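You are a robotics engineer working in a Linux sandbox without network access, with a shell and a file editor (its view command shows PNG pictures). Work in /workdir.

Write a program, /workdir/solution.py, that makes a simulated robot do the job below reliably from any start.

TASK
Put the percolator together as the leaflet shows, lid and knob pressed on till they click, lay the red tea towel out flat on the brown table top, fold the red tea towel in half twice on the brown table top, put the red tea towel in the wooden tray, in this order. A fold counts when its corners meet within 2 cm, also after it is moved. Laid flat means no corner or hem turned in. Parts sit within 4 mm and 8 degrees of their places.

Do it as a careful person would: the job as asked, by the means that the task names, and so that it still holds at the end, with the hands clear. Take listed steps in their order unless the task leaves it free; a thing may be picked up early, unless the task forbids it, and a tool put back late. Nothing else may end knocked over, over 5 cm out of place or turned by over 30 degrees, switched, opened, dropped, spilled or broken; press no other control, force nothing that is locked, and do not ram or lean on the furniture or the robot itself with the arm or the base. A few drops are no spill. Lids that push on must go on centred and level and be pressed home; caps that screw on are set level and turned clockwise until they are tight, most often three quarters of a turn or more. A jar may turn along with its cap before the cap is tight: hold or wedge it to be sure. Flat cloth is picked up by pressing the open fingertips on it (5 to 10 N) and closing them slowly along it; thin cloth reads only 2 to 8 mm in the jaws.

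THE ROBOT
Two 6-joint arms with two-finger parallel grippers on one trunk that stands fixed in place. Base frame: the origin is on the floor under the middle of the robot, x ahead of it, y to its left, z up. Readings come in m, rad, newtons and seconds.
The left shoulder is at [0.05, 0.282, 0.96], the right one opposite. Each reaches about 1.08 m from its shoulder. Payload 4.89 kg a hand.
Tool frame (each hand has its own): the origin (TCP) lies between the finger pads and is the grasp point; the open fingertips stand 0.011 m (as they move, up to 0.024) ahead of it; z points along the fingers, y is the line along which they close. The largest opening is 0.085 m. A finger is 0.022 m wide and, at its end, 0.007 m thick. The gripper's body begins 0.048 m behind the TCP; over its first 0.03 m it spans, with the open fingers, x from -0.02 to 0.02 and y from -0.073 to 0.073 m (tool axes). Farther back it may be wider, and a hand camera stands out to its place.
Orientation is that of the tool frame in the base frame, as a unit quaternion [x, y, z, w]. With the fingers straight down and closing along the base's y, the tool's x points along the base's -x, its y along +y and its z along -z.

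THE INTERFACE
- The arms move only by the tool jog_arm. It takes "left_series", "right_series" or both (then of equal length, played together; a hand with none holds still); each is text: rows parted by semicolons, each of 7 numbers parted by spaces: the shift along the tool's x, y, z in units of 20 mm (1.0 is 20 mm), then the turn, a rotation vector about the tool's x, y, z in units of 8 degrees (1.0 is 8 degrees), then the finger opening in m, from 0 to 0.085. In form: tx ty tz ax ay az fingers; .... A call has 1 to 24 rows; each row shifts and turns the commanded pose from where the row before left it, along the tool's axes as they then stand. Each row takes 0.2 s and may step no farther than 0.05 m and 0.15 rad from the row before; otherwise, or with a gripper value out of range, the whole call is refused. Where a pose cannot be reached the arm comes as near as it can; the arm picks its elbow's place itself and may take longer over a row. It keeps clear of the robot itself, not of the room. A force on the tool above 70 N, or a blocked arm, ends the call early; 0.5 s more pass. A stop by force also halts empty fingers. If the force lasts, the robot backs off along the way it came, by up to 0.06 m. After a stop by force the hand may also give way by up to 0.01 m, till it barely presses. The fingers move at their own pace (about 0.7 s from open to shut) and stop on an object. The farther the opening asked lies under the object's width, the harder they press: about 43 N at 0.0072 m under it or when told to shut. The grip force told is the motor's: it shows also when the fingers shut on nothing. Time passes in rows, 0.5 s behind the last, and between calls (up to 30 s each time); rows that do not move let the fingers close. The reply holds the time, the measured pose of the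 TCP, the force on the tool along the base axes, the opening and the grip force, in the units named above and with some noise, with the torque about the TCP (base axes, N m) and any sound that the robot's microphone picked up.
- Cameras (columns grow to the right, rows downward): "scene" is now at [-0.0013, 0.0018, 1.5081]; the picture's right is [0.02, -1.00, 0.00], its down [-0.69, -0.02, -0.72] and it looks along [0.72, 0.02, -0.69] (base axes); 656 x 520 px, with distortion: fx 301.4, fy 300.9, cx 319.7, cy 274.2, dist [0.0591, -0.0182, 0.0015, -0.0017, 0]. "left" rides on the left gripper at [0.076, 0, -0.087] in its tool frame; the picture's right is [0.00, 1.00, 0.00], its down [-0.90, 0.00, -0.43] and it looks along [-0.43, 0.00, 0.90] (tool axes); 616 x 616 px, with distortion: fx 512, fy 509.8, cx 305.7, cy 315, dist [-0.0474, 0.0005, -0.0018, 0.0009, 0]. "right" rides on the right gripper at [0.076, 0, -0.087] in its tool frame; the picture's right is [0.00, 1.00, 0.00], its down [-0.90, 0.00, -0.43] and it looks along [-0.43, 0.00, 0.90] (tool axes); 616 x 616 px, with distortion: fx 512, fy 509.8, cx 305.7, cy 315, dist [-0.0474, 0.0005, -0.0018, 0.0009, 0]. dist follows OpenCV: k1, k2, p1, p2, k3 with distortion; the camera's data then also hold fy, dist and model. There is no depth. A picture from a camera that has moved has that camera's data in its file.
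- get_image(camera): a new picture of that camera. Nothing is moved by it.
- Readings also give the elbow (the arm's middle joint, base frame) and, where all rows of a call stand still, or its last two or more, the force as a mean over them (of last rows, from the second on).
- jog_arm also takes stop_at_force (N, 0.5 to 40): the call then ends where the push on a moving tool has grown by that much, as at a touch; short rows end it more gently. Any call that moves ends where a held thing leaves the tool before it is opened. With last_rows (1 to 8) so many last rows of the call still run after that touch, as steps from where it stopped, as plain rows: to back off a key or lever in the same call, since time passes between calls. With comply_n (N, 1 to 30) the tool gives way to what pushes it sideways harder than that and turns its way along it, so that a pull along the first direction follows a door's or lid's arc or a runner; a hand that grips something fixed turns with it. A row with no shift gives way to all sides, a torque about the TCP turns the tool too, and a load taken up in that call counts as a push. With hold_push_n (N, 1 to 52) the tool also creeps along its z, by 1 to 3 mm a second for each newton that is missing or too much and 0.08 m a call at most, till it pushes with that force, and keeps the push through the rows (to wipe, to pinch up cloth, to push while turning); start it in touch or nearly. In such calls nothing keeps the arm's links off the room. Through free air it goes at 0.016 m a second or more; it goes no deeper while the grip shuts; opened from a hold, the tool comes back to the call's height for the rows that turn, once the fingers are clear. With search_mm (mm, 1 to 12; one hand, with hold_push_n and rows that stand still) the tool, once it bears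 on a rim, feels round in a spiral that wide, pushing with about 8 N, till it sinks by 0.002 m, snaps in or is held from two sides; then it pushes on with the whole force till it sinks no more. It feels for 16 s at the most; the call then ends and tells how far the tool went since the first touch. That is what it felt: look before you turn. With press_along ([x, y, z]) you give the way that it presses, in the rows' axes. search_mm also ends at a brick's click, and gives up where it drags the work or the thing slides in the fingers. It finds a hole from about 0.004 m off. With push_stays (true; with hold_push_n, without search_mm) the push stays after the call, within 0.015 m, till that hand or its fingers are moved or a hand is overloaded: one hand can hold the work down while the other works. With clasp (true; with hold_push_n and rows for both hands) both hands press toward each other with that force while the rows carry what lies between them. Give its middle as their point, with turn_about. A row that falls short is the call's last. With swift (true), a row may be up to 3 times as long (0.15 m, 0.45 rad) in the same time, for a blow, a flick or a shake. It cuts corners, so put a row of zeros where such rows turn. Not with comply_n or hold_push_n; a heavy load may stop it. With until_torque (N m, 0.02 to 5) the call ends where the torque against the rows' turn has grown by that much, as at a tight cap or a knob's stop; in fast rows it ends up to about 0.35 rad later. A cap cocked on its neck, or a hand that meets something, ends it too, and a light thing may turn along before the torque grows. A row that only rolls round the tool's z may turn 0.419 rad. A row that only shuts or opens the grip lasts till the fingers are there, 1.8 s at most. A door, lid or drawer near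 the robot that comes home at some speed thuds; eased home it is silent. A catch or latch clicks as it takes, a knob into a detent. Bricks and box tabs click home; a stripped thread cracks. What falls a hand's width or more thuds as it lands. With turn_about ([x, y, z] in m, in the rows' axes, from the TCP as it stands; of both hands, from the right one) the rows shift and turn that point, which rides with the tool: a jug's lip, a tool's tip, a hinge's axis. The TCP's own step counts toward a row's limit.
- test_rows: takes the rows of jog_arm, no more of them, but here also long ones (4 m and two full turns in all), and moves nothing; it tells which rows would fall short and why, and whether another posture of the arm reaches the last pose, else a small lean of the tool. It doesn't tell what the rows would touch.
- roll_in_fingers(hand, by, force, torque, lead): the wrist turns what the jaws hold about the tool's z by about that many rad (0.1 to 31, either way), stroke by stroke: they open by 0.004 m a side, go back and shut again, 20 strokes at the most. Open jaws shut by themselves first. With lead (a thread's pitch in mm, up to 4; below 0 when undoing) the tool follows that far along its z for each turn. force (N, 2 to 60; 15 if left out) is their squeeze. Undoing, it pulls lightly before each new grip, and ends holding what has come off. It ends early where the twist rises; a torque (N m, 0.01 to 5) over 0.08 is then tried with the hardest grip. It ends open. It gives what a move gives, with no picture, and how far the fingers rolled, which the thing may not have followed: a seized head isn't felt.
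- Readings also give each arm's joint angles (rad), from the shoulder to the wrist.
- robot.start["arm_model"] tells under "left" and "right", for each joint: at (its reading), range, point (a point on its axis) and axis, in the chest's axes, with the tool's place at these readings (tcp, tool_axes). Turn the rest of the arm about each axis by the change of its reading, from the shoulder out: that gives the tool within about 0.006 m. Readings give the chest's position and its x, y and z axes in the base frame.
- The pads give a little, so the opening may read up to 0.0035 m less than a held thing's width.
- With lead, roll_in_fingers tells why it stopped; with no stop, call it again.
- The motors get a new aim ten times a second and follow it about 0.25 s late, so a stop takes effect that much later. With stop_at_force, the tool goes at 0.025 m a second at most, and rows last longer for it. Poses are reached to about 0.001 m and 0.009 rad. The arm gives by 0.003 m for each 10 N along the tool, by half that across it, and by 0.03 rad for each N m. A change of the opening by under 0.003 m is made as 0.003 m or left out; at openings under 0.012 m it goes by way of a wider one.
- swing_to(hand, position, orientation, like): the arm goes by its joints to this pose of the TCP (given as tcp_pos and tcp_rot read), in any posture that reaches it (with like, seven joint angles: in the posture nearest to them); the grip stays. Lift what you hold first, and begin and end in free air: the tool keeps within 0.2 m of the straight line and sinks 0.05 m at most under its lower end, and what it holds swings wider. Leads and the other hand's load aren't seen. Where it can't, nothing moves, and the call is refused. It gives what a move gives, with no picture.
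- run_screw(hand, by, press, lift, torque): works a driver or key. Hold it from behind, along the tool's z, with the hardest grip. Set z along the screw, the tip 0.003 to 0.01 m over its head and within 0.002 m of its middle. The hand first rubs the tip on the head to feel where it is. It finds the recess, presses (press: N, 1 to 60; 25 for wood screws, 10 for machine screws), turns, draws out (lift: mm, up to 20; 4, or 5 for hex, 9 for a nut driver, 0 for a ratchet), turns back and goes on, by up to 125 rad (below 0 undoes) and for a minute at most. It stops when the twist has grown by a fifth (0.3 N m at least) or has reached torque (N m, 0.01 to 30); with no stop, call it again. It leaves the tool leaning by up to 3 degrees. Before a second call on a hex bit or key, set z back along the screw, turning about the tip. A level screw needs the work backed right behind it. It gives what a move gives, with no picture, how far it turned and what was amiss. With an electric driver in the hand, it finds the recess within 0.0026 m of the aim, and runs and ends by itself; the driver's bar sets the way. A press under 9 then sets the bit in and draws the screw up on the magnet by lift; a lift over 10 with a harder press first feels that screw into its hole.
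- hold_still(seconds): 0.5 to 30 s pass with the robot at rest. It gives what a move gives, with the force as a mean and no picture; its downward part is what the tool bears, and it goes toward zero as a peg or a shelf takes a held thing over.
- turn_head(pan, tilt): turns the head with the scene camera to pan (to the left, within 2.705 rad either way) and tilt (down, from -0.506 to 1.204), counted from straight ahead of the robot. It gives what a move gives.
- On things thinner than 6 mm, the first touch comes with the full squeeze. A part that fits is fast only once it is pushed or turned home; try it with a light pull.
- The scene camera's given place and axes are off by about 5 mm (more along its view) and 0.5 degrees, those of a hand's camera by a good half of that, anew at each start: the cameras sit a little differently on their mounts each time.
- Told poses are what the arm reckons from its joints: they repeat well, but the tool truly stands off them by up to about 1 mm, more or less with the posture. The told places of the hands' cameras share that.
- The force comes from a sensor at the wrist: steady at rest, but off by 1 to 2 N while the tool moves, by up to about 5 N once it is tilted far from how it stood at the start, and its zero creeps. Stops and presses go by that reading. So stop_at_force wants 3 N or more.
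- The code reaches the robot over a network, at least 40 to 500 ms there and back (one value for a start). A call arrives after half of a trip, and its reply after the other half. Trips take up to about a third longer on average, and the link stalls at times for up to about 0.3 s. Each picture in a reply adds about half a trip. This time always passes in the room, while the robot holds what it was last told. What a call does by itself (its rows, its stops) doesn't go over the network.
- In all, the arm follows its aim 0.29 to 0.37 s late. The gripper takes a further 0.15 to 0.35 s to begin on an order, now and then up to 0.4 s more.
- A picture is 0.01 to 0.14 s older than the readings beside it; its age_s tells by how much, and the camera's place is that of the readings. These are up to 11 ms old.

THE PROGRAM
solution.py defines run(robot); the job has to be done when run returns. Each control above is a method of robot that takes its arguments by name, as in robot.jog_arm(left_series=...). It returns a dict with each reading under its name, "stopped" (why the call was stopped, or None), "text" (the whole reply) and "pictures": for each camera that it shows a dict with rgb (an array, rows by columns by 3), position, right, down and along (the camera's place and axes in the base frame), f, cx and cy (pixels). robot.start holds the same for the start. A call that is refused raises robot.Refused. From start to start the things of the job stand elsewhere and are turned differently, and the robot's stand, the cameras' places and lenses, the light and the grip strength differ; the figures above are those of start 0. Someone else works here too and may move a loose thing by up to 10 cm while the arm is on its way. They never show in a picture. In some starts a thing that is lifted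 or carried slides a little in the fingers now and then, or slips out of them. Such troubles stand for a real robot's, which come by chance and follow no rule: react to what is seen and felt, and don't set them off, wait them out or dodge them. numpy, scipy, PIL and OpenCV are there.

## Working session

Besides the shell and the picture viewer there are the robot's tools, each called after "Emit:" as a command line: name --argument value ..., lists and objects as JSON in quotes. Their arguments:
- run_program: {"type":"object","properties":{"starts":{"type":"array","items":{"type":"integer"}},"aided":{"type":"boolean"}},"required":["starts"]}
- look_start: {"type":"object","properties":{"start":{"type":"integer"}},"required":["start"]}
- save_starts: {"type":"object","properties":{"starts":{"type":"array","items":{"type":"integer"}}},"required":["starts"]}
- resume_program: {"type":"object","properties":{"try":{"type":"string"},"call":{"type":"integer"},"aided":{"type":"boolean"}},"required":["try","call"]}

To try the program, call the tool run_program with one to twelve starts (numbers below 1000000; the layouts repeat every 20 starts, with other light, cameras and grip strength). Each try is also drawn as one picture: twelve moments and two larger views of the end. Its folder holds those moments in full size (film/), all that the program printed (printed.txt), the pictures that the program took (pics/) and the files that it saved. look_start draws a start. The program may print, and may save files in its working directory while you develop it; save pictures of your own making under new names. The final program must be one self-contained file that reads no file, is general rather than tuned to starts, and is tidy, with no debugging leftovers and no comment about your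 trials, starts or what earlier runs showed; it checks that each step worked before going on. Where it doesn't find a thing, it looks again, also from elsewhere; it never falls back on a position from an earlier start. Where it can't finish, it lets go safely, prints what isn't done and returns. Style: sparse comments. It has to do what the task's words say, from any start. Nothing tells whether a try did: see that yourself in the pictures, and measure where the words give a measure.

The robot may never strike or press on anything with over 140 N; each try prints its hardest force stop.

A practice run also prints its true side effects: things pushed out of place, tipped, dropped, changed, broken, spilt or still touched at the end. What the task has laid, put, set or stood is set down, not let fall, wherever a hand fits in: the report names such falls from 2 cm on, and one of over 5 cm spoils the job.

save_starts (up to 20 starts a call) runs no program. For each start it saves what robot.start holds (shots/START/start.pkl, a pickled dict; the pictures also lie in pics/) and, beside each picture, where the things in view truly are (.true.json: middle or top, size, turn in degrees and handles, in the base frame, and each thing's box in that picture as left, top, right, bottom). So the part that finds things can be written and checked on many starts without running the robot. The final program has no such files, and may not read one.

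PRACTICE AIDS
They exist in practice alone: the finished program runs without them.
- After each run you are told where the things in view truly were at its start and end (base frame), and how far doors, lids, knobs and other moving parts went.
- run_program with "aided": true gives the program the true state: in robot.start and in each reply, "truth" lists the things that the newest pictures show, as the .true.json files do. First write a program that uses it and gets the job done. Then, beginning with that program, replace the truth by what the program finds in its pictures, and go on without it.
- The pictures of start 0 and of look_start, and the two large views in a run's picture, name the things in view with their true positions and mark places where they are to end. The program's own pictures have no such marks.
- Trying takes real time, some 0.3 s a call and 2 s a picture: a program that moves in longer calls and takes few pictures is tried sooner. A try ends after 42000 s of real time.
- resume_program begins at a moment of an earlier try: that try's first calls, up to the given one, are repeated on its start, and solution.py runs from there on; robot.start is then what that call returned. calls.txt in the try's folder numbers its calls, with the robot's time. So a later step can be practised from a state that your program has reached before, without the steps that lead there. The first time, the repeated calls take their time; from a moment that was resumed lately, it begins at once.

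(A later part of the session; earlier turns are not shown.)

```bash
cd /workdir && cat src/d_rig.py src/f_cloth.py src/z_run.py
```

```text
# Moving the robot

def axes_of(angles):
    return Rot.from_rotvec(angles[:3], degrees=True).as_matrix() @ tool(angles[3])


class Rig:
    def __init__(self, robot):
        self.robot, self.reply, self.snaps = robot, robot.start, 0
        self.left, self.right = Hand(self, "left"), Hand(self, "right")

    def play(self, paths, **options):
        """Sends rows of (place, axes, opening) for one hand or both; True if nothing stopped them."""
        last = {hand: (hand.pos, hand.R) for hand in paths}
        count = len(next(iter(paths.values())))
        size = int(np.ceil(count / np.ceil(count / 24)))
        for first in range(0, count, size):
            series = {}
            for hand, path in paths.items():
                rows = []
                for pos, R, hand.asked in path[first:first + size]:
                    pos0, R0 = last[hand]
                    spin = Rot.from_matrix(R0.T @ R).as_rotvec(degrees=True)
                    rows.append(" ".join("%.5f" % v for v in (*(R0.T @ (pos - pos0) / 0.02), *(spin / 8), hand.asked)))
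                    last[hand] = pos, R
                series[hand.name + "_series"] = "; ".join(rows)
            self.reply = self.robot.jog_arm(**series, **options)
            self.snaps += "snap" in self.reply["text"]
            if self.reply["stopped"] or "out of reach" in self.reply["text"]:
                return False
        return True

    def glide(self, routes, speed=0.22, ease=0.4, **options):
        """Leads the hands together through their waypoints (place, axes, opening); what is None or left out stays."""
        knots = {}
        for hand, route in routes.items():
            knots[hand] = [(hand.pos, hand.R, hand.asked)]
            for stop in route:
                knots[hand].append(tuple(old if new is None else new for old, new in zip(knots[hand][-1], (*stop, None, None))))
        poses = {hand: np.array([np.r_[pos, hand.angles(pos, R)] for pos, R, _ in k]) for hand, k in knots.items()}
        steps = np.diff(list(poses.values()), axis=1)
        legs = np.maximum(norm(steps[..., :3]) / speed, (norm(steps[..., 3:6]) + np.abs(steps[..., 6])) / 40).max(0) + 1e-3
        count = int(np.ceil((legs.sum() + ease) / 0.2))
        pace = np.minimum(1, np.minimum(np.arange(count) + 0.5, count - 0.5 - np.arange(count)) * 0.2 / max(ease, 1e-3))
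        pace = pace if pace.sum() * 0.2 >= legs.sum() else np.ones(count)
        along = np.interp(np.cumsum(pace) / pace.sum() * legs.sum(), np.r_[0, np.cumsum(legs)], np.arange(len(legs) + 1))
        paths = {hand: [] for hand in routes}
        for hand, k in poses.items():
            for s in along:
                i = min(int(s), len(legs) - 1)
                x = k[i] + (k[i + 1] - k[i]) * (s - i)
                paths[hand].append((x[:3], axes_of(x[3:]), knots[hand][i + 1][2]))
        return self.play(paths, **options)

    def wait(self, seconds=0.5):
        self.reply = self.robot.hold_still(seconds=seconds)

    def scene(self):
        return View(self.robot.get_image(camera="scene")["pictures"]["scene"])


class Hand:
    def __init__(self, rig, name):
        self.rig, self.name, self.asked = rig, name, OPEN
        self.side = 1 if name == "left" else -1
        self.chain = Chain(rig.reply["arm_model"][name], np.array(rig.reply["chest position"]))
        self.seat = camera_seat(rig.reply["pictures"][name])

    def reading(self, key):
        return np.array(self.rig.reply[self.name + "_" + key], float)

    pos = property(lambda self: self.reading("tcp_pos"))
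    R = property(lambda self: Rot.from_quat(self.reading("tcp_rot")).as_matrix())
    width = property(lambda self: float(self.reading("width")))
    force = property(lambda self: self.reading("contact_force"))

    def look(self):
        picture = self.rig.robot.get_image(camera=self.name)["pictures"][self.name]
        if self.seat is None and self.width > OPEN - 0.001:
            self.seat = camera_seat(picture)
        return hand_view(picture, self.seat or (MOUNT_AT, MOUNT), self.width)

    def bearing(self, xy):
        return heading(np.asarray(xy[:2]) - self.chain.point[0, :2])

    def angles(self, pos, R):
        """The axes as a tilt (rotation vector) after a yaw, in degrees; the yaw is counted the way the wrist gets there."""
        tilt = Rot.align_vectors([R[:, 2]], [-UP])[0]
        middle = self.bearing(pos) + 10 * self.side
        return np.r_[tilt.as_rotvec(degrees=True), middle + (heading(tilt.inv().apply(-R[:, 0])) - middle + 180) % 360 - 180]

    def reaches(self, *poses):
        q = self.reading("joint angles")[self.chain.used]
        for pos, R in poses:
            roll = self.side * (self.angles(pos, R)[3] - self.bearing(pos)) - 10
            q = self.chain.solve(pos, R, np.r_[q[:5], np.radians(roll)])
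            if q is None or abs(roll) > 168:
                return False
        return True

    def leaning(self, pos, R):
        """The pose, with the fingers tipped away from the shoulder as far as the reach asks."""
        axis = np.r_[-left_of(toward(self.bearing(pos))), 0]
        tipped = [turn(axis, lean) @ R for lean in range(0, 50, 8)]
        return pos, next((T for T in tipped if self.reaches((pos, T))), tipped[-1])

    def move(self, *route, **options):
        return self.rig.glide({self: route}, **options)

    def shift(self, by, **options):
        return self.move((self.pos + by,), **options)

    def settle(self, pos, R):
        self.move((pos, R), speed=0.12)
        if norm(self.pos - pos) > 0.0012:
            self.move((pos, R), speed=0.12, ease=0.2)

    def feel(self, pos, speed=0.025, force=4):
        """Goes straight toward pos; True if it got there without a touch."""
        return self.move((pos,), speed=speed, ease=0, stop_at_force=force)

    def bear(self, force):
        """Rises or sinks a little, till the wrist reads this upward force; True if it does."""
        for _ in range(3):
            extra = self.force[2] - force
            if abs(extra) < 1.2:
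                break
            self.shift(UP * 0.00055 * extra, speed=0.03, ease=0.2)
        return abs(self.force[2] - force) < 1.5

    def grip(self, width):
        self.rig.play({self: [(self.pos, self.R, width)]})
        return self.width


# Seeing the towel and the tray

PLAN_AT, PLAN_SIZE = np.array([FRONT + 0.008, -0.55]), (600, 1350)
TRAY, LENGTH, WIDTH = (0.286, 0.216), 0.417, 0.277
Tip = namedtuple("Tip", "at edges angle score")
Sight = namedtuple("Sight", "mask seen whole centre tips views")
Oblong = namedtuple("Oblong", "centre along length width")


def on_plan(pixels):
    return np.asarray(pixels, float)[..., ::-1] * 0.001 + PLAN_AT


def on_plan_box(lo, hi):
    return tuple(slice(*np.clip((np.array([a, b]) - origin) * 1000, 0, None).astype(int)) for a, b, origin in zip(lo, hi, PLAN_AT))


def plan_of(view, height=0.0):
    """The picture as seen from straight above, a pixel to the millimetre, and where it shows anything."""
    rows, columns = np.mgrid[0:PLAN_SIZE[0]:5, 0:PLAN_SIZE[1]:5] + 2
    uv = view.project(np.dstack([on_plan(np.dstack([columns, rows])), np.full(rows.shape, TABLE + height)]))
    uv = cv2.resize(uv.astype(np.float32), PLAN_SIZE[::-1])
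    return cv2.remap(view.rgb, uv, None, cv2.INTER_LINEAR), cv2.remap(view.mask, uv, None, cv2.INTER_NEAREST) > 0


def disk(radius):
    return cv2.getStructuringElement(cv2.MORPH_ELLIPSE, (2 * radius + 1, 2 * radius + 1))


def opened(mask, radius):
    return cv2.morphologyEx(mask.astype(np.uint8), cv2.MORPH_OPEN, disk(radius))


def contour(mask):
    return max(cv2.findContours(mask.astype(np.uint8), cv2.RETR_EXTERNAL, cv2.CHAIN_APPROX_NONE)[0], key=cv2.contourArea)


def filled(mask):
    return cv2.drawContours(np.zeros(mask.shape, np.uint8), [contour(mask)], 0, 1, -1) > 0


def against_wood(rgb, seen):
    """Redness, yellowness and lightness over those of the table top, and where that shows."""
    layers = np.array(chroma(rgb))
    wood = seen & (layers[1] - 0.3 * layers[0] > np.percentile((layers[1] - 0.3 * layers[0])[seen], 50))
    for _ in range(3):
        red, yellow, light = layers - np.median(layers[:, wood][:, ::7], 1)[:, None, None]
        wood = seen & (np.abs(yellow - 0.3 * red) < 0.12) & (np.abs(red) < 0.17)
    return red, yellow, light, wood


def cloth_mask(rgb, seen):
    """The towel's red checks, and the pale stripes and hems beside them."""
    red, yellow, light, wood = against_wood(rgb, seen)
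    hue = yellow - 0.3 * red
    checks = opened(seen & (red > 0.2) & (hue < -0.15) & (light > -0.6), 2)
    if checks.sum() < 600:
        return np.zeros_like(seen), red
    near = cv2.distanceTransform(1 - checks, cv2.DIST_L2, 3) < 28
    weight = np.where(near, 0.05, 1).astype(np.float32) * wood

    def spread(image):
        return cv2.resize(cv2.GaussianBlur(cv2.resize(image, None, fx=0.125, fy=0.125, interpolation=cv2.INTER_AREA), (0, 0), 4), PLAN_SIZE[::-1])

    cut = 0.55 * np.median(hue[checks > 0]) + 0.45 * spread(hue * weight) / (spread(weight) + 1e-6)
    mask = opened(seen & near & (hue < cut) & (red > -0.62) & ((light > -0.25) | (red > -0.1)), 1)
    count, labels = cv2.connectedComponents(cv2.morphologyEx(mask, cv2.MORPH_CLOSE, disk(2)))
    votes = np.bincount(labels[checks > 0], minlength=count)[1:]
    return (filled(labels == votes.argmax() + 1) if count > 1 else np.zeros_like(seen)), red


def outline(mask):
    """Points a millimetre apart round the mask, in pixels."""
    c = ndi.gaussian_filter1d(contour(mask)[:, 0].astype(float), 1.2, axis=0, mode="wrap")
    c = np.vstack([c, c[:1]])
    t = np.r_[0, np.cumsum(norm(np.diff(c, axis=0)))]
    return np.stack([np.interp(np.arange(0, t[-1]), t, c[:, i]) for i in (0, 1)], 1)


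def slope_of(image):
    return cv2.Sobel(image, cv2.CV_32F, 1, 0, ksize=5) + 1j * cv2.Sobel(image, cv2.CV_32F, 0, 1, ksize=5)


def weave_of(slopes):
    """The checks' direction as a complex number with four times its angle; the longer, the clearer it is."""
    return (np.abs(slopes) ** 2 * np.exp(4j * np.angle(slopes))).sum() / ((np.abs(slopes) ** 2).sum() + 1e-9)


def find_tips(mask, seen, redness):
    """The outline's sharp points, scored by how much they look like a corner of the weave."""
    c = outline(mask)
    before, after = unit(c - np.roll(c, 12, 0)), unit(np.roll(c, -12, 0) - c)
    bend = np.degrees(np.arctan2(np.sign(cross(c, np.roll(c, -1, 0)).sum()) * cross(before, after), (before * after).sum(1)))
    slope = slope_of(redness)
    inner = np.argwhere(cv2.erode(mask.astype(np.uint8), disk(4)))
    room = cv2.distanceTransform(seen.astype(np.uint8), cv2.DIST_L2, 3)
    tips = []
    for i in np.flatnonzero((bend > 40) & (bend == ndi.maximum_filter1d(bend, 21, mode="wrap"))):
        sides = [c[(i + way * np.arange(5, 30)) % len(c)] for way in (1, -1)]
        middles = [side.mean(0) for side in sides]
        fits = [np.linalg.svd(side - middle, full_matrices=False) for side, middle in zip(sides, middles)]
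        edges = [vt[0] * np.sign(vt[0] @ (middle - c[i])) for (_, _, vt), middle in zip(fits, middles)]
        angle = np.degrees(np.arccos(np.clip(edges[0] @ edges[1], -1, 1)))
        if not 15 < angle < 140 or room[int(c[i, 1]), int(c[i, 0])] < 8:
            continue
        point = middles[0] + edges[0] * cross(middles[1] - middles[0], edges[1]) / cross(*edges)
        blunt, wavy = norm(point - c[i]), max(s[1] for _, s, _ in fits) / 5
        weave = weave_of(slope[tuple(inner[norm(inner - c[i, ::-1]) < 48].T)])
        square = min((weave * np.exp(-4j * np.arctan2(e[1], e[0]))).real for e in edges)
        score = square - abs(angle - 90) / 40 - max(0, wavy - 0.3) / 2 - max(0, blunt - 2.5) / 8
        tips.append(Tip(on_plan(point if blunt < 6 else c[i]), [e[::-1] for e in edges], angle, score))
    return sorted(tips, key=lambda tip: -tip.score)


def points_of(mask):
    return on_plan(np.argwhere(mask)[:, ::-1])


def blunt_tip(sight, way):
    """The towel's farthest point along this way, taken for a poor corner."""
    points = points_of(sight.mask)
    reach = points @ unit(way)
    return Tip(points[reach > reach.max() - 0.002].mean(0), list(toward(heading(way) + np.array([135, 225]))), 90, -0.5)


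def see_towel(views, height=0.0):
    """What these views together show of the towel, or None."""
    mask, seen, redness = np.ones(PLAN_SIZE, bool), np.zeros(PLAN_SIZE, bool), np.zeros(PLAN_SIZE, np.float32)
    for view in views:
        rgb, shown = plan_of(view, height)
        cloth, red = cloth_mask(rgb, shown)
        mask &= cloth | ~shown
        seen |= shown
        redness[shown] = red[shown]
    mask = opened(mask & seen, 1)
    if mask.sum() < 1000:
        return None
    mask = filled(mask)
    whole = not (cv2.dilate(mask.astype(np.uint8), disk(3)) & ~seen).any()
    seen[0] = False
    return Sight(mask, seen, whole, on_plan(np.argwhere(mask).mean(0)[::-1]), find_tips(mask, seen, redness), views)


def oblong(mask):
    a, b, c, _ = on_plan(cv2.boxPoints(cv2.minAreaRect(contour(mask))))
    long, short = sorted((b - a, c - b), key=norm, reverse=True)
    return Oblong((a + c) / 2, unit(long), norm(long), norm(short))


def corners_of(shape, margin=0.0):
    along, across = shape.along * (shape.length / 2 + margin), left_of(shape.along) * (shape.width / 2 + margin)
    return shape.centre + np.array([along + across, along - across, -along - across, across - along])


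def has_moved(sight, view, spot):
    """Whether the towel's outline round this spot is no longer where it was seen."""
    rgb, shown = plan_of(view)
    near = on_plan_box(spot - 0.07, spot + 0.07)
    red, yellow, _ = chroma(rgb[near])
    was, both = sight.mask[near].astype(np.uint8), (shown & sight.seen)[near]
    hue = cv2.blur(yellow - 0.3 * red, (5, 5))
    inside, outside = hue[both & (cv2.erode(was, disk(12)) > 0)], hue[both & (cv2.dilate(was, disk(12)) == 0)]
    if min(len(inside), len(outside)) < 300:
        return False
    cut = (np.percentile(inside, 30) + np.percentile(outside, 70)) / 2
    wrong = max((inside > cut).mean(), (outside < cut).mean())
    log("moved?", round(wrong, 2), round(np.median(inside), 2), round(np.median(outside), 2), len(inside), len(outside))
    return wrong > 0.4


def midline(mask):
    """The near and the far end of the line that halves the towel, square to the two sides that it crosses."""
    shape = oblong(mask)
    along = max((shape.along, -shape.along, left_of(shape.along), -left_of(shape.along)), key=lambda v: v[0])
    points = points_of(mask)
    centre = points.mean(0)
    u, v = (points - centre) @ along, (points - centre) @ left_of(along)
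    inner, middle = np.abs(v) < v.max() - 0.02, u[np.abs(v) < 0.025]
    along = unit(along - np.polyfit(v[inner], u[inner], 1)[0] * left_of(along))
    return [centre + along * (middle.mean() + side * len(middle) * 1e-6 / 0.05 / 2) for side in (-1, 1)]


def span_at(mask, point, line, ahead):
    """The middle and the half of the towel's span across this line at the point, as measured a little ahead of it."""
    points = points_of(mask) - point
    across = points[np.abs(points @ line - ahead) < 0.01] @ left_of(line)
    return point + left_of(line) * across.mean(), len(across) * 1e-6 / 0.02 / 2


def share_shown(sight):
    return sight.mask.sum() * 1e-6 / LENGTH / WIDTH


def is_square(tip, least=-0.15):
    return tip.score > least and abs(tip.angle - 90) < 20


def four_corners(sight):
    """The tips at the near left, near right, far left and far right of a towel that lies mostly open from left to right, or None."""
    shape = oblong(sight.mask)
    if share_shown(sight) < 0.6 or shape.length < 0.33 or abs(shape.along[1]) < 0.8:
        return None
    left = shape.along * np.sign(shape.along[1])
    blunt = [blunt_tip(sight, side * left + near * left_of(left)) for near in (1, -1) for side in (1, -1)]
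    return [max([b] + [tip for tip in sight.tips if norm(tip.at - b.at) < 0.03], key=lambda tip: tip.score) for b in blunt]


def lies_flat(sight):
    """Whether the towel shows at its full size, square, and with four clean corners."""
    tips = sight.whole and four_corners(sight)
    if not tips:
        return False
    a, b, c, d = (tip.at for tip in tips)
    log("flat?", round(share_shown(sight), 3), norm([a - b, c - d, a - c, b - d, a - d, b - c]), [(round(t.angle), round(t.score, 2)) for t in tips], TRUTH("red tea towel"))
    return (share_shown(sight) > 0.94 and norm([a - b, c - d]).min() > LENGTH - 0.014 and norm([a - c, b - d]).min() > WIDTH - 0.014
            and abs(norm(a - d) - norm(b - c)) < 0.02 and all(is_square(tip, -0.45) for tip in tips))


def turned_in(sight, all_round):
    """For each near corner, or each of all four, that is turned in: the place where the outline ends there, and the way out."""
    tips = four_corners(sight)
    if not tips or share_shown(sight) < 0.7:
        return []
    shape, points, found = oblong(sight.mask), points_of(sight.mask), []
    left = shape.along * np.sign(shape.along[1])
    for i, tip in enumerate(tips if all_round else tips[:2]):
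        along, across = left * (1, -1)[i % 2], left_of(left) * (1, -1)[i // 2]
        corner = tip.at if is_square(tip) else shape.centre + along * shape.length / 2 + across * shape.width / 2
        short = [not is_square(tip) or is_square(other) and norm(tip.at - other.at) < size - 0.014
                 for other, size in ((tips[i ^ 1], LENGTH), (tips[i ^ 2], WIDTH * all_round))]
        out, inner = unit(along * short[0] + across * short[1]), corner - 0.02 * (along + across)
        line = (points - inner)[np.abs(cross(points - inner, out)) < 0.004] @ out
        if any(short) and len(line):
            found.append((inner + out * line.max(), out))
    return found


def is_folded(sight, length, width, slack=0.0):
    """Whether the outline is a clean oblong of the size that the fold should leave."""
    shape = oblong(sight.mask)
    extra = np.array([shape.length - length, shape.width - width])
    fill = sight.mask.sum() * 1e-6 / shape.length / shape.width
    log("folded?", extra * 1000, round(fill, 3), SPANS(sight), TRUTH("red tea towel"), MEET())
    return sight.whole and -0.022 < extra.min() and extra.max() < 0.018 + slack and fill > 0.87 - slack / width


def see_tray(view):
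    """The place where a tray's outline best covers the pale wood in the picture, or None."""
    rgb, seen = plan_of(view, 0.02)
    red, yellow, light, _ = against_wood(rgb, seen)
    pale = np.clip((light - 0.2) * 8, -1, 1) * seen
    pale = cv2.resize(np.where((yellow - 0.3 * red > -0.14) & (red < 0.05), pale, np.minimum(pale, 0)).astype(np.float32),
                      None, fx=1 / 3, fy=1 / 3, interpolation=cv2.INTER_AREA)
    offsets = (np.dstack(np.mgrid[-70:71, -70:71])) * 0.003
    best, tray = 0.3, None
    for along in toward(np.arange(-90, 90, 3)):
        outside = np.maximum(np.abs(offsets @ along) - TRAY[0] / 2, np.abs(offsets @ left_of(along)) - TRAY[1] / 2)
        rim = np.where(np.abs(outside) < 0.025, -np.sign(outside), 0.2 * (outside < 0)).astype(np.float32)
        score = cv2.filter2D(pale, -1, rim / np.abs(rim).sum(), borderType=cv2.BORDER_CONSTANT)
        _, top, _, pixel = cv2.minMaxLoc(score)
        if top > best:
            best, tray = top, Oblong(on_plan(np.array(pixel) * 3 + 1), along, *TRAY)
    if tray is None:
        return None

    def moved(by):
        return Oblong(tray.centre + by[:2], toward(heading(tray.along) + np.degrees(by[2])), *TRAY)

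    def rim_edges(by):
        corners = corners_of(moved(by))
        points = np.vstack([np.linspace(a, b, 24)[2:-2] for a, b in zip(corners, np.roll(corners, 1, 0))])
        tangents = np.repeat(unit(np.roll(corners, 1, 0) - corners), 20, 0)
        return np.c_[points, np.full(80, TABLE + 0.034)], np.c_[tangents, np.zeros(80)], np.ones(80)

    by, share = fit_edges(view, rim_edges, np.zeros(3), [0.02, 0.02, 0.05], (18, 10, 5, 3))
    log("tray", tray.centre, best, moved(by), share)
    return moved(by) if share > 0.4 else tray


def edge_near(view, place, out):
    """How far out from this place the towel's edge lies, as the first sharp step that is met from outside; None if there is none."""
    steps = np.arange(0.04, -0.03, -0.0005)
    lines = place + steps[:, None] * out + np.linspace(-0.005, 0.005, 9)[:, None, None] * left_of(out)
    uv = view.project(np.dstack([lines, np.full(lines.shape[:2], TABLE + 0.003)]))
    tone = sample(view.tone, uv)
    sharp = (norm(tone[:, 2:] - tone[:, :-2]) > 1) & view.sees(uv[:, 2:]) & view.sees(uv[:, :-2])
    found = steps[2:][sharp.argmax(1)][sharp.any(1)]
    return np.median(found) if len(found) > 5 else None


def corner_near(view, guess, ahead, aside):
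    """The towel's corner that points ahead and aside, as a close view shows it near the guess; else the guess."""
    corner = guess
    for out, other, inset in ((ahead, aside, 0.022), (aside, ahead, 0.012), (ahead, aside, 0.012)):
        step = edge_near(view, corner - inset * other, out)
        if step is None:
            return guess
        corner = corner + step * out
    return corner


def run(robot):
    rig = Rig(robot)
    worker = percolator = Assembly(rig)
    undone = ["the percolator is put together", "the towel lies folded in the tray", "the percolator is back in its place"]
    try:
        percolator.run()
        home = percolator.make_room()
        log("STATE", percolator.places[POT.name].tolist(), percolator.spout)
        undone.pop(0)
        worker = Towel(rig, percolator.pot_posts())
        worker.run()
        undone.pop(0)
        worker.fly({})
        worker = percolator
        percolator.slide(home)
        print("Done.")
    except (Trouble, Again, robot.Refused) as why:
        print("Stopped: %s. Not done: %s." % (why, "; ".join(undone)))
        with suppress(Trouble, Again, robot.Refused):
            worker.put_down()
    with suppress(robot.Refused):
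        rig.glide({hand: [hand.leaning(at(hand.pos, max(hand.pos[2] - TABLE, 0.3)), hand.R)] for hand in (rig.left, rig.right)})
```

```bash
cd /workdir && cat src/g_towel.py
```

```text
# Handling cloth

SPAN, INSET, FLAP, HOLDS = 0.044, 0.013, 0.045, 0.001
# spot: where the jaws shut; sweep: how far they travel to it while they shut; R: the tool's axes; span: the opening before;
# rise: how much higher the inner finger stands than the outer one, which travels
Pinch = namedtuple("Pinch", "spot sweep R span rise")


    """The towel has to be looked at anew."""


def flat3(xy):
    return np.r_[xy[:2], 0.0]


def facing(camera_side, lean=0.0):
    """Fingers down with the camera toward this side, leaning by lean away from it."""
    return tool(heading(-np.asarray(camera_side)), lean)


def on_tips(xy, R, height, width=0.0):
    """The TCP's place for the fingertips at this place and height over the table."""
    return at(xy - R[:2, 2] * tip_ahead(width), height + tip_drop(R, width))


def trailing(R, way, degrees):
    """The tool tipped so that its fingertips lag behind on this way."""
    return turn(flat3(left_of(way)), degrees) @ R


def shutting(pinch, share, height):
    """The tool's pose when this share of the pinch is made."""
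    tilt = np.arcsin(np.clip(pinch.rise / (pinch.span * (1 - share) + 0.01), -0.35, 0.35))
    R = trailing(pinch.R, -pinch.sweep, np.degrees(tilt))
    return on_tips(pinch.spot - pinch.sweep * (1 - share), R, height, pinch.span * (1 - share)), R


class ClothHands:
    def __init__(self, rig, posts):
        self.rig, self.hands, self.posts = rig, (rig.left, rig.right), posts
        self.tray, self.tray_from_afar, self.centre, self.holders = None, None, np.array([0.88, 0.1]), []

    @property
    def free(self):
        return [hand for hand in self.hands if hand not in self.holders]

    def fly(self, goals):
        """Takes the free hands to their poses from above; one that has none gets out of the way."""
        routes = {}
        for hand in self.free:
            pos, R, width = goals.get(hand) or (at((0.6, 0.45 * hand.side), 0.36), tool(), OPEN)
            height = 0.22 if min(pos[1], hand.pos[1]) < self.posts[0][1] + 0.2 else 0.12
            routes[hand] = [hand.leaning(at(hand.pos, max(hand.pos[2] - TABLE, height)), hand.R),
                            (*hand.leaning(at(pos, max(pos[2] - TABLE, height)), R), width), (pos, R)]
        if routes and not self.rig.glide(routes):
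            for hand in self.free:
                hand.move((hand.pos + [-0.02, 0.08 * hand.side, 0.05],), hand.leaning(at((0.62, 0.4 * hand.side), 0.3), tool()))
            raise Again("the way was blocked")

    def overlook(self, centre):
        x = np.clip(centre[0] - 0.075, 0.66, 0.72)
        R = tool(0, np.clip(np.degrees(np.arctan((centre[0] - 0.075 - x) / 0.47)), 0, 25))
        y = np.clip(centre[1], -0.15, 0.25)
        self.fly({hand: (*hand.leaning(at((x, y + 0.13 * hand.side), 0.38), R), OPEN) for hand in self.free})
        return [hand.look() for hand in self.free]

    def survey(self):
        for retry in (self.centre, (0.78, 0.0), (0.95, 0.1), (0.85, 0.35), (0.8, -0.2)):
            sight = see_towel(self.overlook(retry))
            if sight and not sight.whole and not self.holders:
                sight = see_towel(self.overlook(sight.centre))
            if sight:
                self.centre = sight.centre
                log("sight", sight.whole, sight.centre, [(t.at.round(3).tolist(), round(t.angle), round(t.score, 2)) for t in sight.tips], TRUTH("red tea towel"))
                return sight
        raise Trouble("the towel was not found")

    def find_tray(self):
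        """Notes where the tray stands; gives the view of it."""
        self.tray_from_afar = guess = see_tray(self.rig.scene())
        for x, y in ([guess.centre] if guess else []) + [(0.87, 0.42), (0.87, 0.62), (0.87, 0.25)]:
            self.fly({self.rig.left: (at((min(x - 0.1, 0.76), y), 0.36), tool(0, 8), OPEN)})
            view = self.rig.left.look()
            self.tray = see_tray(view)
            if self.tray:
                return view
        raise Trouble("the tray was not found")

    def tray_has_moved(self):
        """Follows the tray with the head's camera, which tells a change of place better than the place itself."""
        was, now = self.tray_from_afar or self.tray, see_tray(self.rig.scene())
        if now is None or min(norm(now.centre - was.centre), norm(now.centre - self.tray.centre)) < (0.02 if self.tray_from_afar else 0.045):
            return False
        error = self.tray.centre - was.centre
        self.tray, self.tray_from_afar = now._replace(centre=now.centre + error * (norm(error) < 0.045)), now
        return True

    def rim(self):
        corners = corners_of(self.tray)
        return np.vstack([np.linspace(a, b, 30) for a, b in zip(corners, np.roll(corners, 1, 0))])

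    def room(self, depth=1.0):
        """The span of y in which the hands are clear of the percolator and of the tray, up to this x."""
        rim = self.rim()
        return self.posts[0][1] + 0.16, min(rim[rim[:, 0] < depth, 1].min(initial=1) - 0.03, 0.3)

    def obstacles(self):
        return self.posts + [(*p, 0.002, 0.03) for p in self.rim()]

    def fits(self, hand, pinch):
        posts = self.obstacles() + [(*pinch.spot, 5, -0.006)]
        first, last = shutting(pinch, 0, 0), shutting(pinch, 1, 0)
        return (min(pinch.spot[0], (pinch.spot - 2 * pinch.sweep)[0]) > FRONT + 0.016
                and min(clearance(*first, pinch.span, posts), clearance(*last, 0, posts)) > 0.003
                and hand.reaches((first[0] + UP * 0.1, first[1]), first, last))

    def aim(self, hand, spot, sweep, sides, span=SPAN, leans=(0, 10, -10, 20, -20, 30, -30), rise=0):
        """A pinch there that the hand can make, with its camera toward one of these sides."""
        options = (Pinch(spot, sweep, facing(side, lean), span, rise) for lean in leans for side in sides)
        return next((pinch for pinch in options if self.fits(hand, pinch)), None)

    def level(self, pinches):
        """Rocks the open jaws on the cloth, to feel how much higher it lies under the inner finger."""
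        def rock(rises):
            rows = {}
            for hand, p in pinches.items():
                pos, R = shutting(p._replace(rise=rises[hand]), 0, 0)
                spin = Rot.from_matrix(hand.R.T @ R).as_rotvec()
                rows[hand] = [(hand.pos + flat3(pos - hand.pos) * s, hand.R @ Rot.from_rotvec(spin * s).as_matrix(), p.span)
                              for s in np.minimum(np.arange(1, 10) / 3, 1)]
            self.rig.play(rows, hold_push_n=7)
            return {hand: hand.pos[2] + 0.0001 * hand.force[2] - tip_drop(hand.R, p.span) for hand, p in pinches.items()}

        outer, inner = rock(dict.fromkeys(pinches, 0.006)), rock(dict.fromkeys(pinches, -0.005))
        rises = {}
        for hand, p in pinches.items():
            rise = np.clip(inner[hand] - outer[hand], -0.005, 0.006)
            rises[hand] = next((r for r in (rise, rise / 2, rise / 4) if hand.reaches(shutting(p._replace(rise=r), 1, 0.02))), 0)
        log("level", [round(r * 1000, 1) for r in rises.values()], [round((z - TABLE) * 1000, 1) for z in outer.values()])
        rock(rises)
        return {hand: p._replace(rise=rises[hand]) for hand, p in pinches.items()}

    def shut(self, pinches, push, start):
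        """Presses the fingertips on the cloth and shuts them along it; the fingers follow their orders two rows after the arm."""
        rows = {}
        for hand, p in pinches.items():
            first = np.clip(1 - hand.width / p.span, 0, 1)
            shares = np.r_[[first] * start, np.linspace(first, 1, 10)[1:], 1, 1, 1]
            lift = UP * (hand.pos - shutting(p, first, -0.002 * first)[0])[2]
            poses = [shutting(p, made, -0.002 * made) for made in shares]
            rows[hand] = [(pos + lift, R, p.span * (1 - asked)) for (pos, R), asked in zip(poses, shares[2:])]
        return self.rig.play(rows, hold_push_n=push)

    def come_down(self, pinches, sight):
        """Brings the open fingertips down to the cloth, if it still lies as it was seen."""
        self.fly({hand: (*shutting(p, 0, 0.07), p.span) for hand, p in pinches.items()})
        if any(has_moved(sight, hand.look(), p.spot) for hand, p in pinches.items()):
            raise Again("the towel was moved")
        self.rig.glide({hand: [shutting(p, 0, 0.007)] for hand, p in pinches.items()}, speed=0.07)

    def pinch(self, pinches, sight, push=7):
        """Pinches the cloth up; True if each of these hands holds it."""
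        self.come_down(pinches, sight)
        SHOT("over", pinches)
        if any(p.sweep.any() for p in pinches.values()):
            pinches = self.level(pinches)
        for start in (8, 4, 4):
            if self.shut(pinches, push, start):
                break
        SHOT("shut", pinches)
        self.rig.glide({hand: [(hand.pos + UP * (0.006 + 0.0005 * push), None, 0)] for hand in pinches}, speed=0.05)
        SHOT("lifted", pinches)
        self.holders += [hand for hand in pinches if hand.width > HOLDS]
        return all(hand in self.holders for hand in pinches)

    def carry(self, routes, **options):
        """Moves the hands that hold the towel, and makes sure that they still do."""
        arrived = self.rig.glide(routes, **options)
        held = [hand for hand in self.holders if hand.width > HOLDS]
        if held != self.holders:
            self.holders = held
            raise Again("the towel slipped")
        return arrived

    def lead(self, routes, speed):
        if not self.carry(routes, speed=speed):
            raise Again("the way was blocked")

    def hang(self, ends, upright, way, run, height, lean):
        """Lifts the towel and wheels it round to where a lay along this way begins."""
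        axes = {hand: trailing(upright[hand], way, lean) for hand in ends}
        first, last = np.array([hand.pos for hand in ends]), np.array([on_tips(end - way * run, axes[hand], height) for hand, end in ends.items()])
        before, after = first - first.mean(0), last - last.mean(0)
        spin = (heading(after[0]) - heading(before[0]) + 180) % 360 - 180
        routes = {hand: [hand.leaning(hand.pos + UP * 0.04, hand.R)] for hand in ends}
        for s, risen in ((0.2, 0.6), (0.45, 1), (0.7, 1), (1, 1)):
            places = (1 - s) * (first.mean(0) + before @ turn(UP, spin * s).T) + s * (last.mean(0) + after @ turn(UP, spin * (s - 1)).T)
            places[:, 2] = first[:, 2] + (last - first)[:, 2] * risen
            for i, hand in enumerate(ends):
                R = axes_of((1 - s) * hand.angles(first[i], hand.R) + s * hand.angles(last[i], axes[hand]))
                routes[hand].append(hand.leaning(places[i], R))
        self.lead(routes, 0.15)
        self.rig.wait()
        SCENE("hung", ends)

    def stretch(self):
        """Draws the hands apart till the cloth is taut; gives their distance."""
        left, right = self.hands
        spare = (0.45 - norm(left.pos - right.pos)) / 2
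        self.carry({hand: [(hand.pos + Y * hand.side * spare,)] for hand in self.hands}, speed=0.01, ease=0, stop_at_force=4)
        log("taut", norm(left.pos - right.pos), left.force, right.force)
        return norm(left.pos - right.pos)

    def sweep(self, ends, upright, way, steps, speed=0.12):
        """Leads the hands along the way to their ends; a step is (distance before the end, height, lean)."""
        def pose(hand, back, height, lean):
            R = trailing(upright[hand], way, lean)
            return on_tips(ends[hand] - way * back, R, height), R

        self.lead({hand: [pose(hand, *step) for step in steps] for hand in ends}, speed)

    def let_go(self, hands, side=None, width=0.035):
        """Opens the jaws, toward this side alone if one is given, and draws the hands back."""
        if hands:
            SHOT("down", hands)
            aside = {hand: 0 * UP if side is None else hand.R[:, 1] * np.sign(hand.R[:2, 1] @ side) * width / 2 for hand in hands}
            self.rig.play({hand: [(hand.pos + aside[hand] * s, hand.R, width * s) for s in (0.25, 0.5, 0.75, 1, 1, 1)] for hand in hands})
            self.holders = [hand for hand in self.holders if hand not in hands]
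            SHOT("opened", hands)
            self.rig.glide({hand: [(hand.pos - 0.055 * hand.R[:, 2],)] for hand in hands}, speed=0.07)

    def stroke_off(self, ends, upright, way):
        """Lets go of a hem with the outer fingers pressed on it, and strokes it out along the way."""
        steps = [(0, -20, 0)] * 3 + [(0.001 * i, lean, 0) for i, lean in enumerate((-13, -6, 0, 6, 12), 1)]
        steps += [(0.005 + FLAP * s, 12, SPAN * min(1, 2 * s)) for s in np.linspace(0, 1, 13)[1:]]
        rows = {hand: [] for hand in ends}
        for hand, end in ends.items():
            for on, lean, width in steps:
                R = trailing(upright[hand], way, lean)
                rows[hand].append((on_tips(end + way * (on - width / 2) + Y[:2] * hand.side * 0.06 * on, R, 0.004, width), R, width))
        SHOT("down", ends)
        self.holders = []
        self.rig.play(rows, hold_push_n=4)
        SHOT("smoothed", ends)
        self.rig.glide({hand: [(hand.pos + UP * 0.04,)] for hand in ends}, speed=0.06)

    def iron(self, edge, out):
        """Holds the cloth down with one finger, and strokes out over its edge with the other."""
        strokes = ((hand, self.aim(hand, edge - 0.052 * out, -span / 2 * out, (left_of(out), -left_of(out)), span, rise=-0.001))
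                   for span in (0.082, 0.07, 0.058) for hand in sorted(self.hands, key=lambda h: -h.side * edge[1]))
        hand, stroke = next((pair for pair in strokes if pair[1]), (None, None))
        log("iron", edge, out, stroke and stroke.span)
        if stroke:
            self.fly({hand: (*shutting(stroke, 1, 0.06), 0)})
            hand.move(shutting(stroke, 1, 0.006), speed=0.07)
            SHOT("anchored", [hand])
            shares = np.r_[[1] * 6, np.linspace(1, 0, 15)[1:], 0, 0, 0, 0]
            self.rig.play({hand: [(*shutting(stroke, made, 0.006), stroke.span * (1 - asked)) for made, asked in zip(shares, shares[2:])]},
                          hold_push_n=4)
            SHOT("swept", [hand])
            hand.shift(UP * 0.05, speed=0.06)
```

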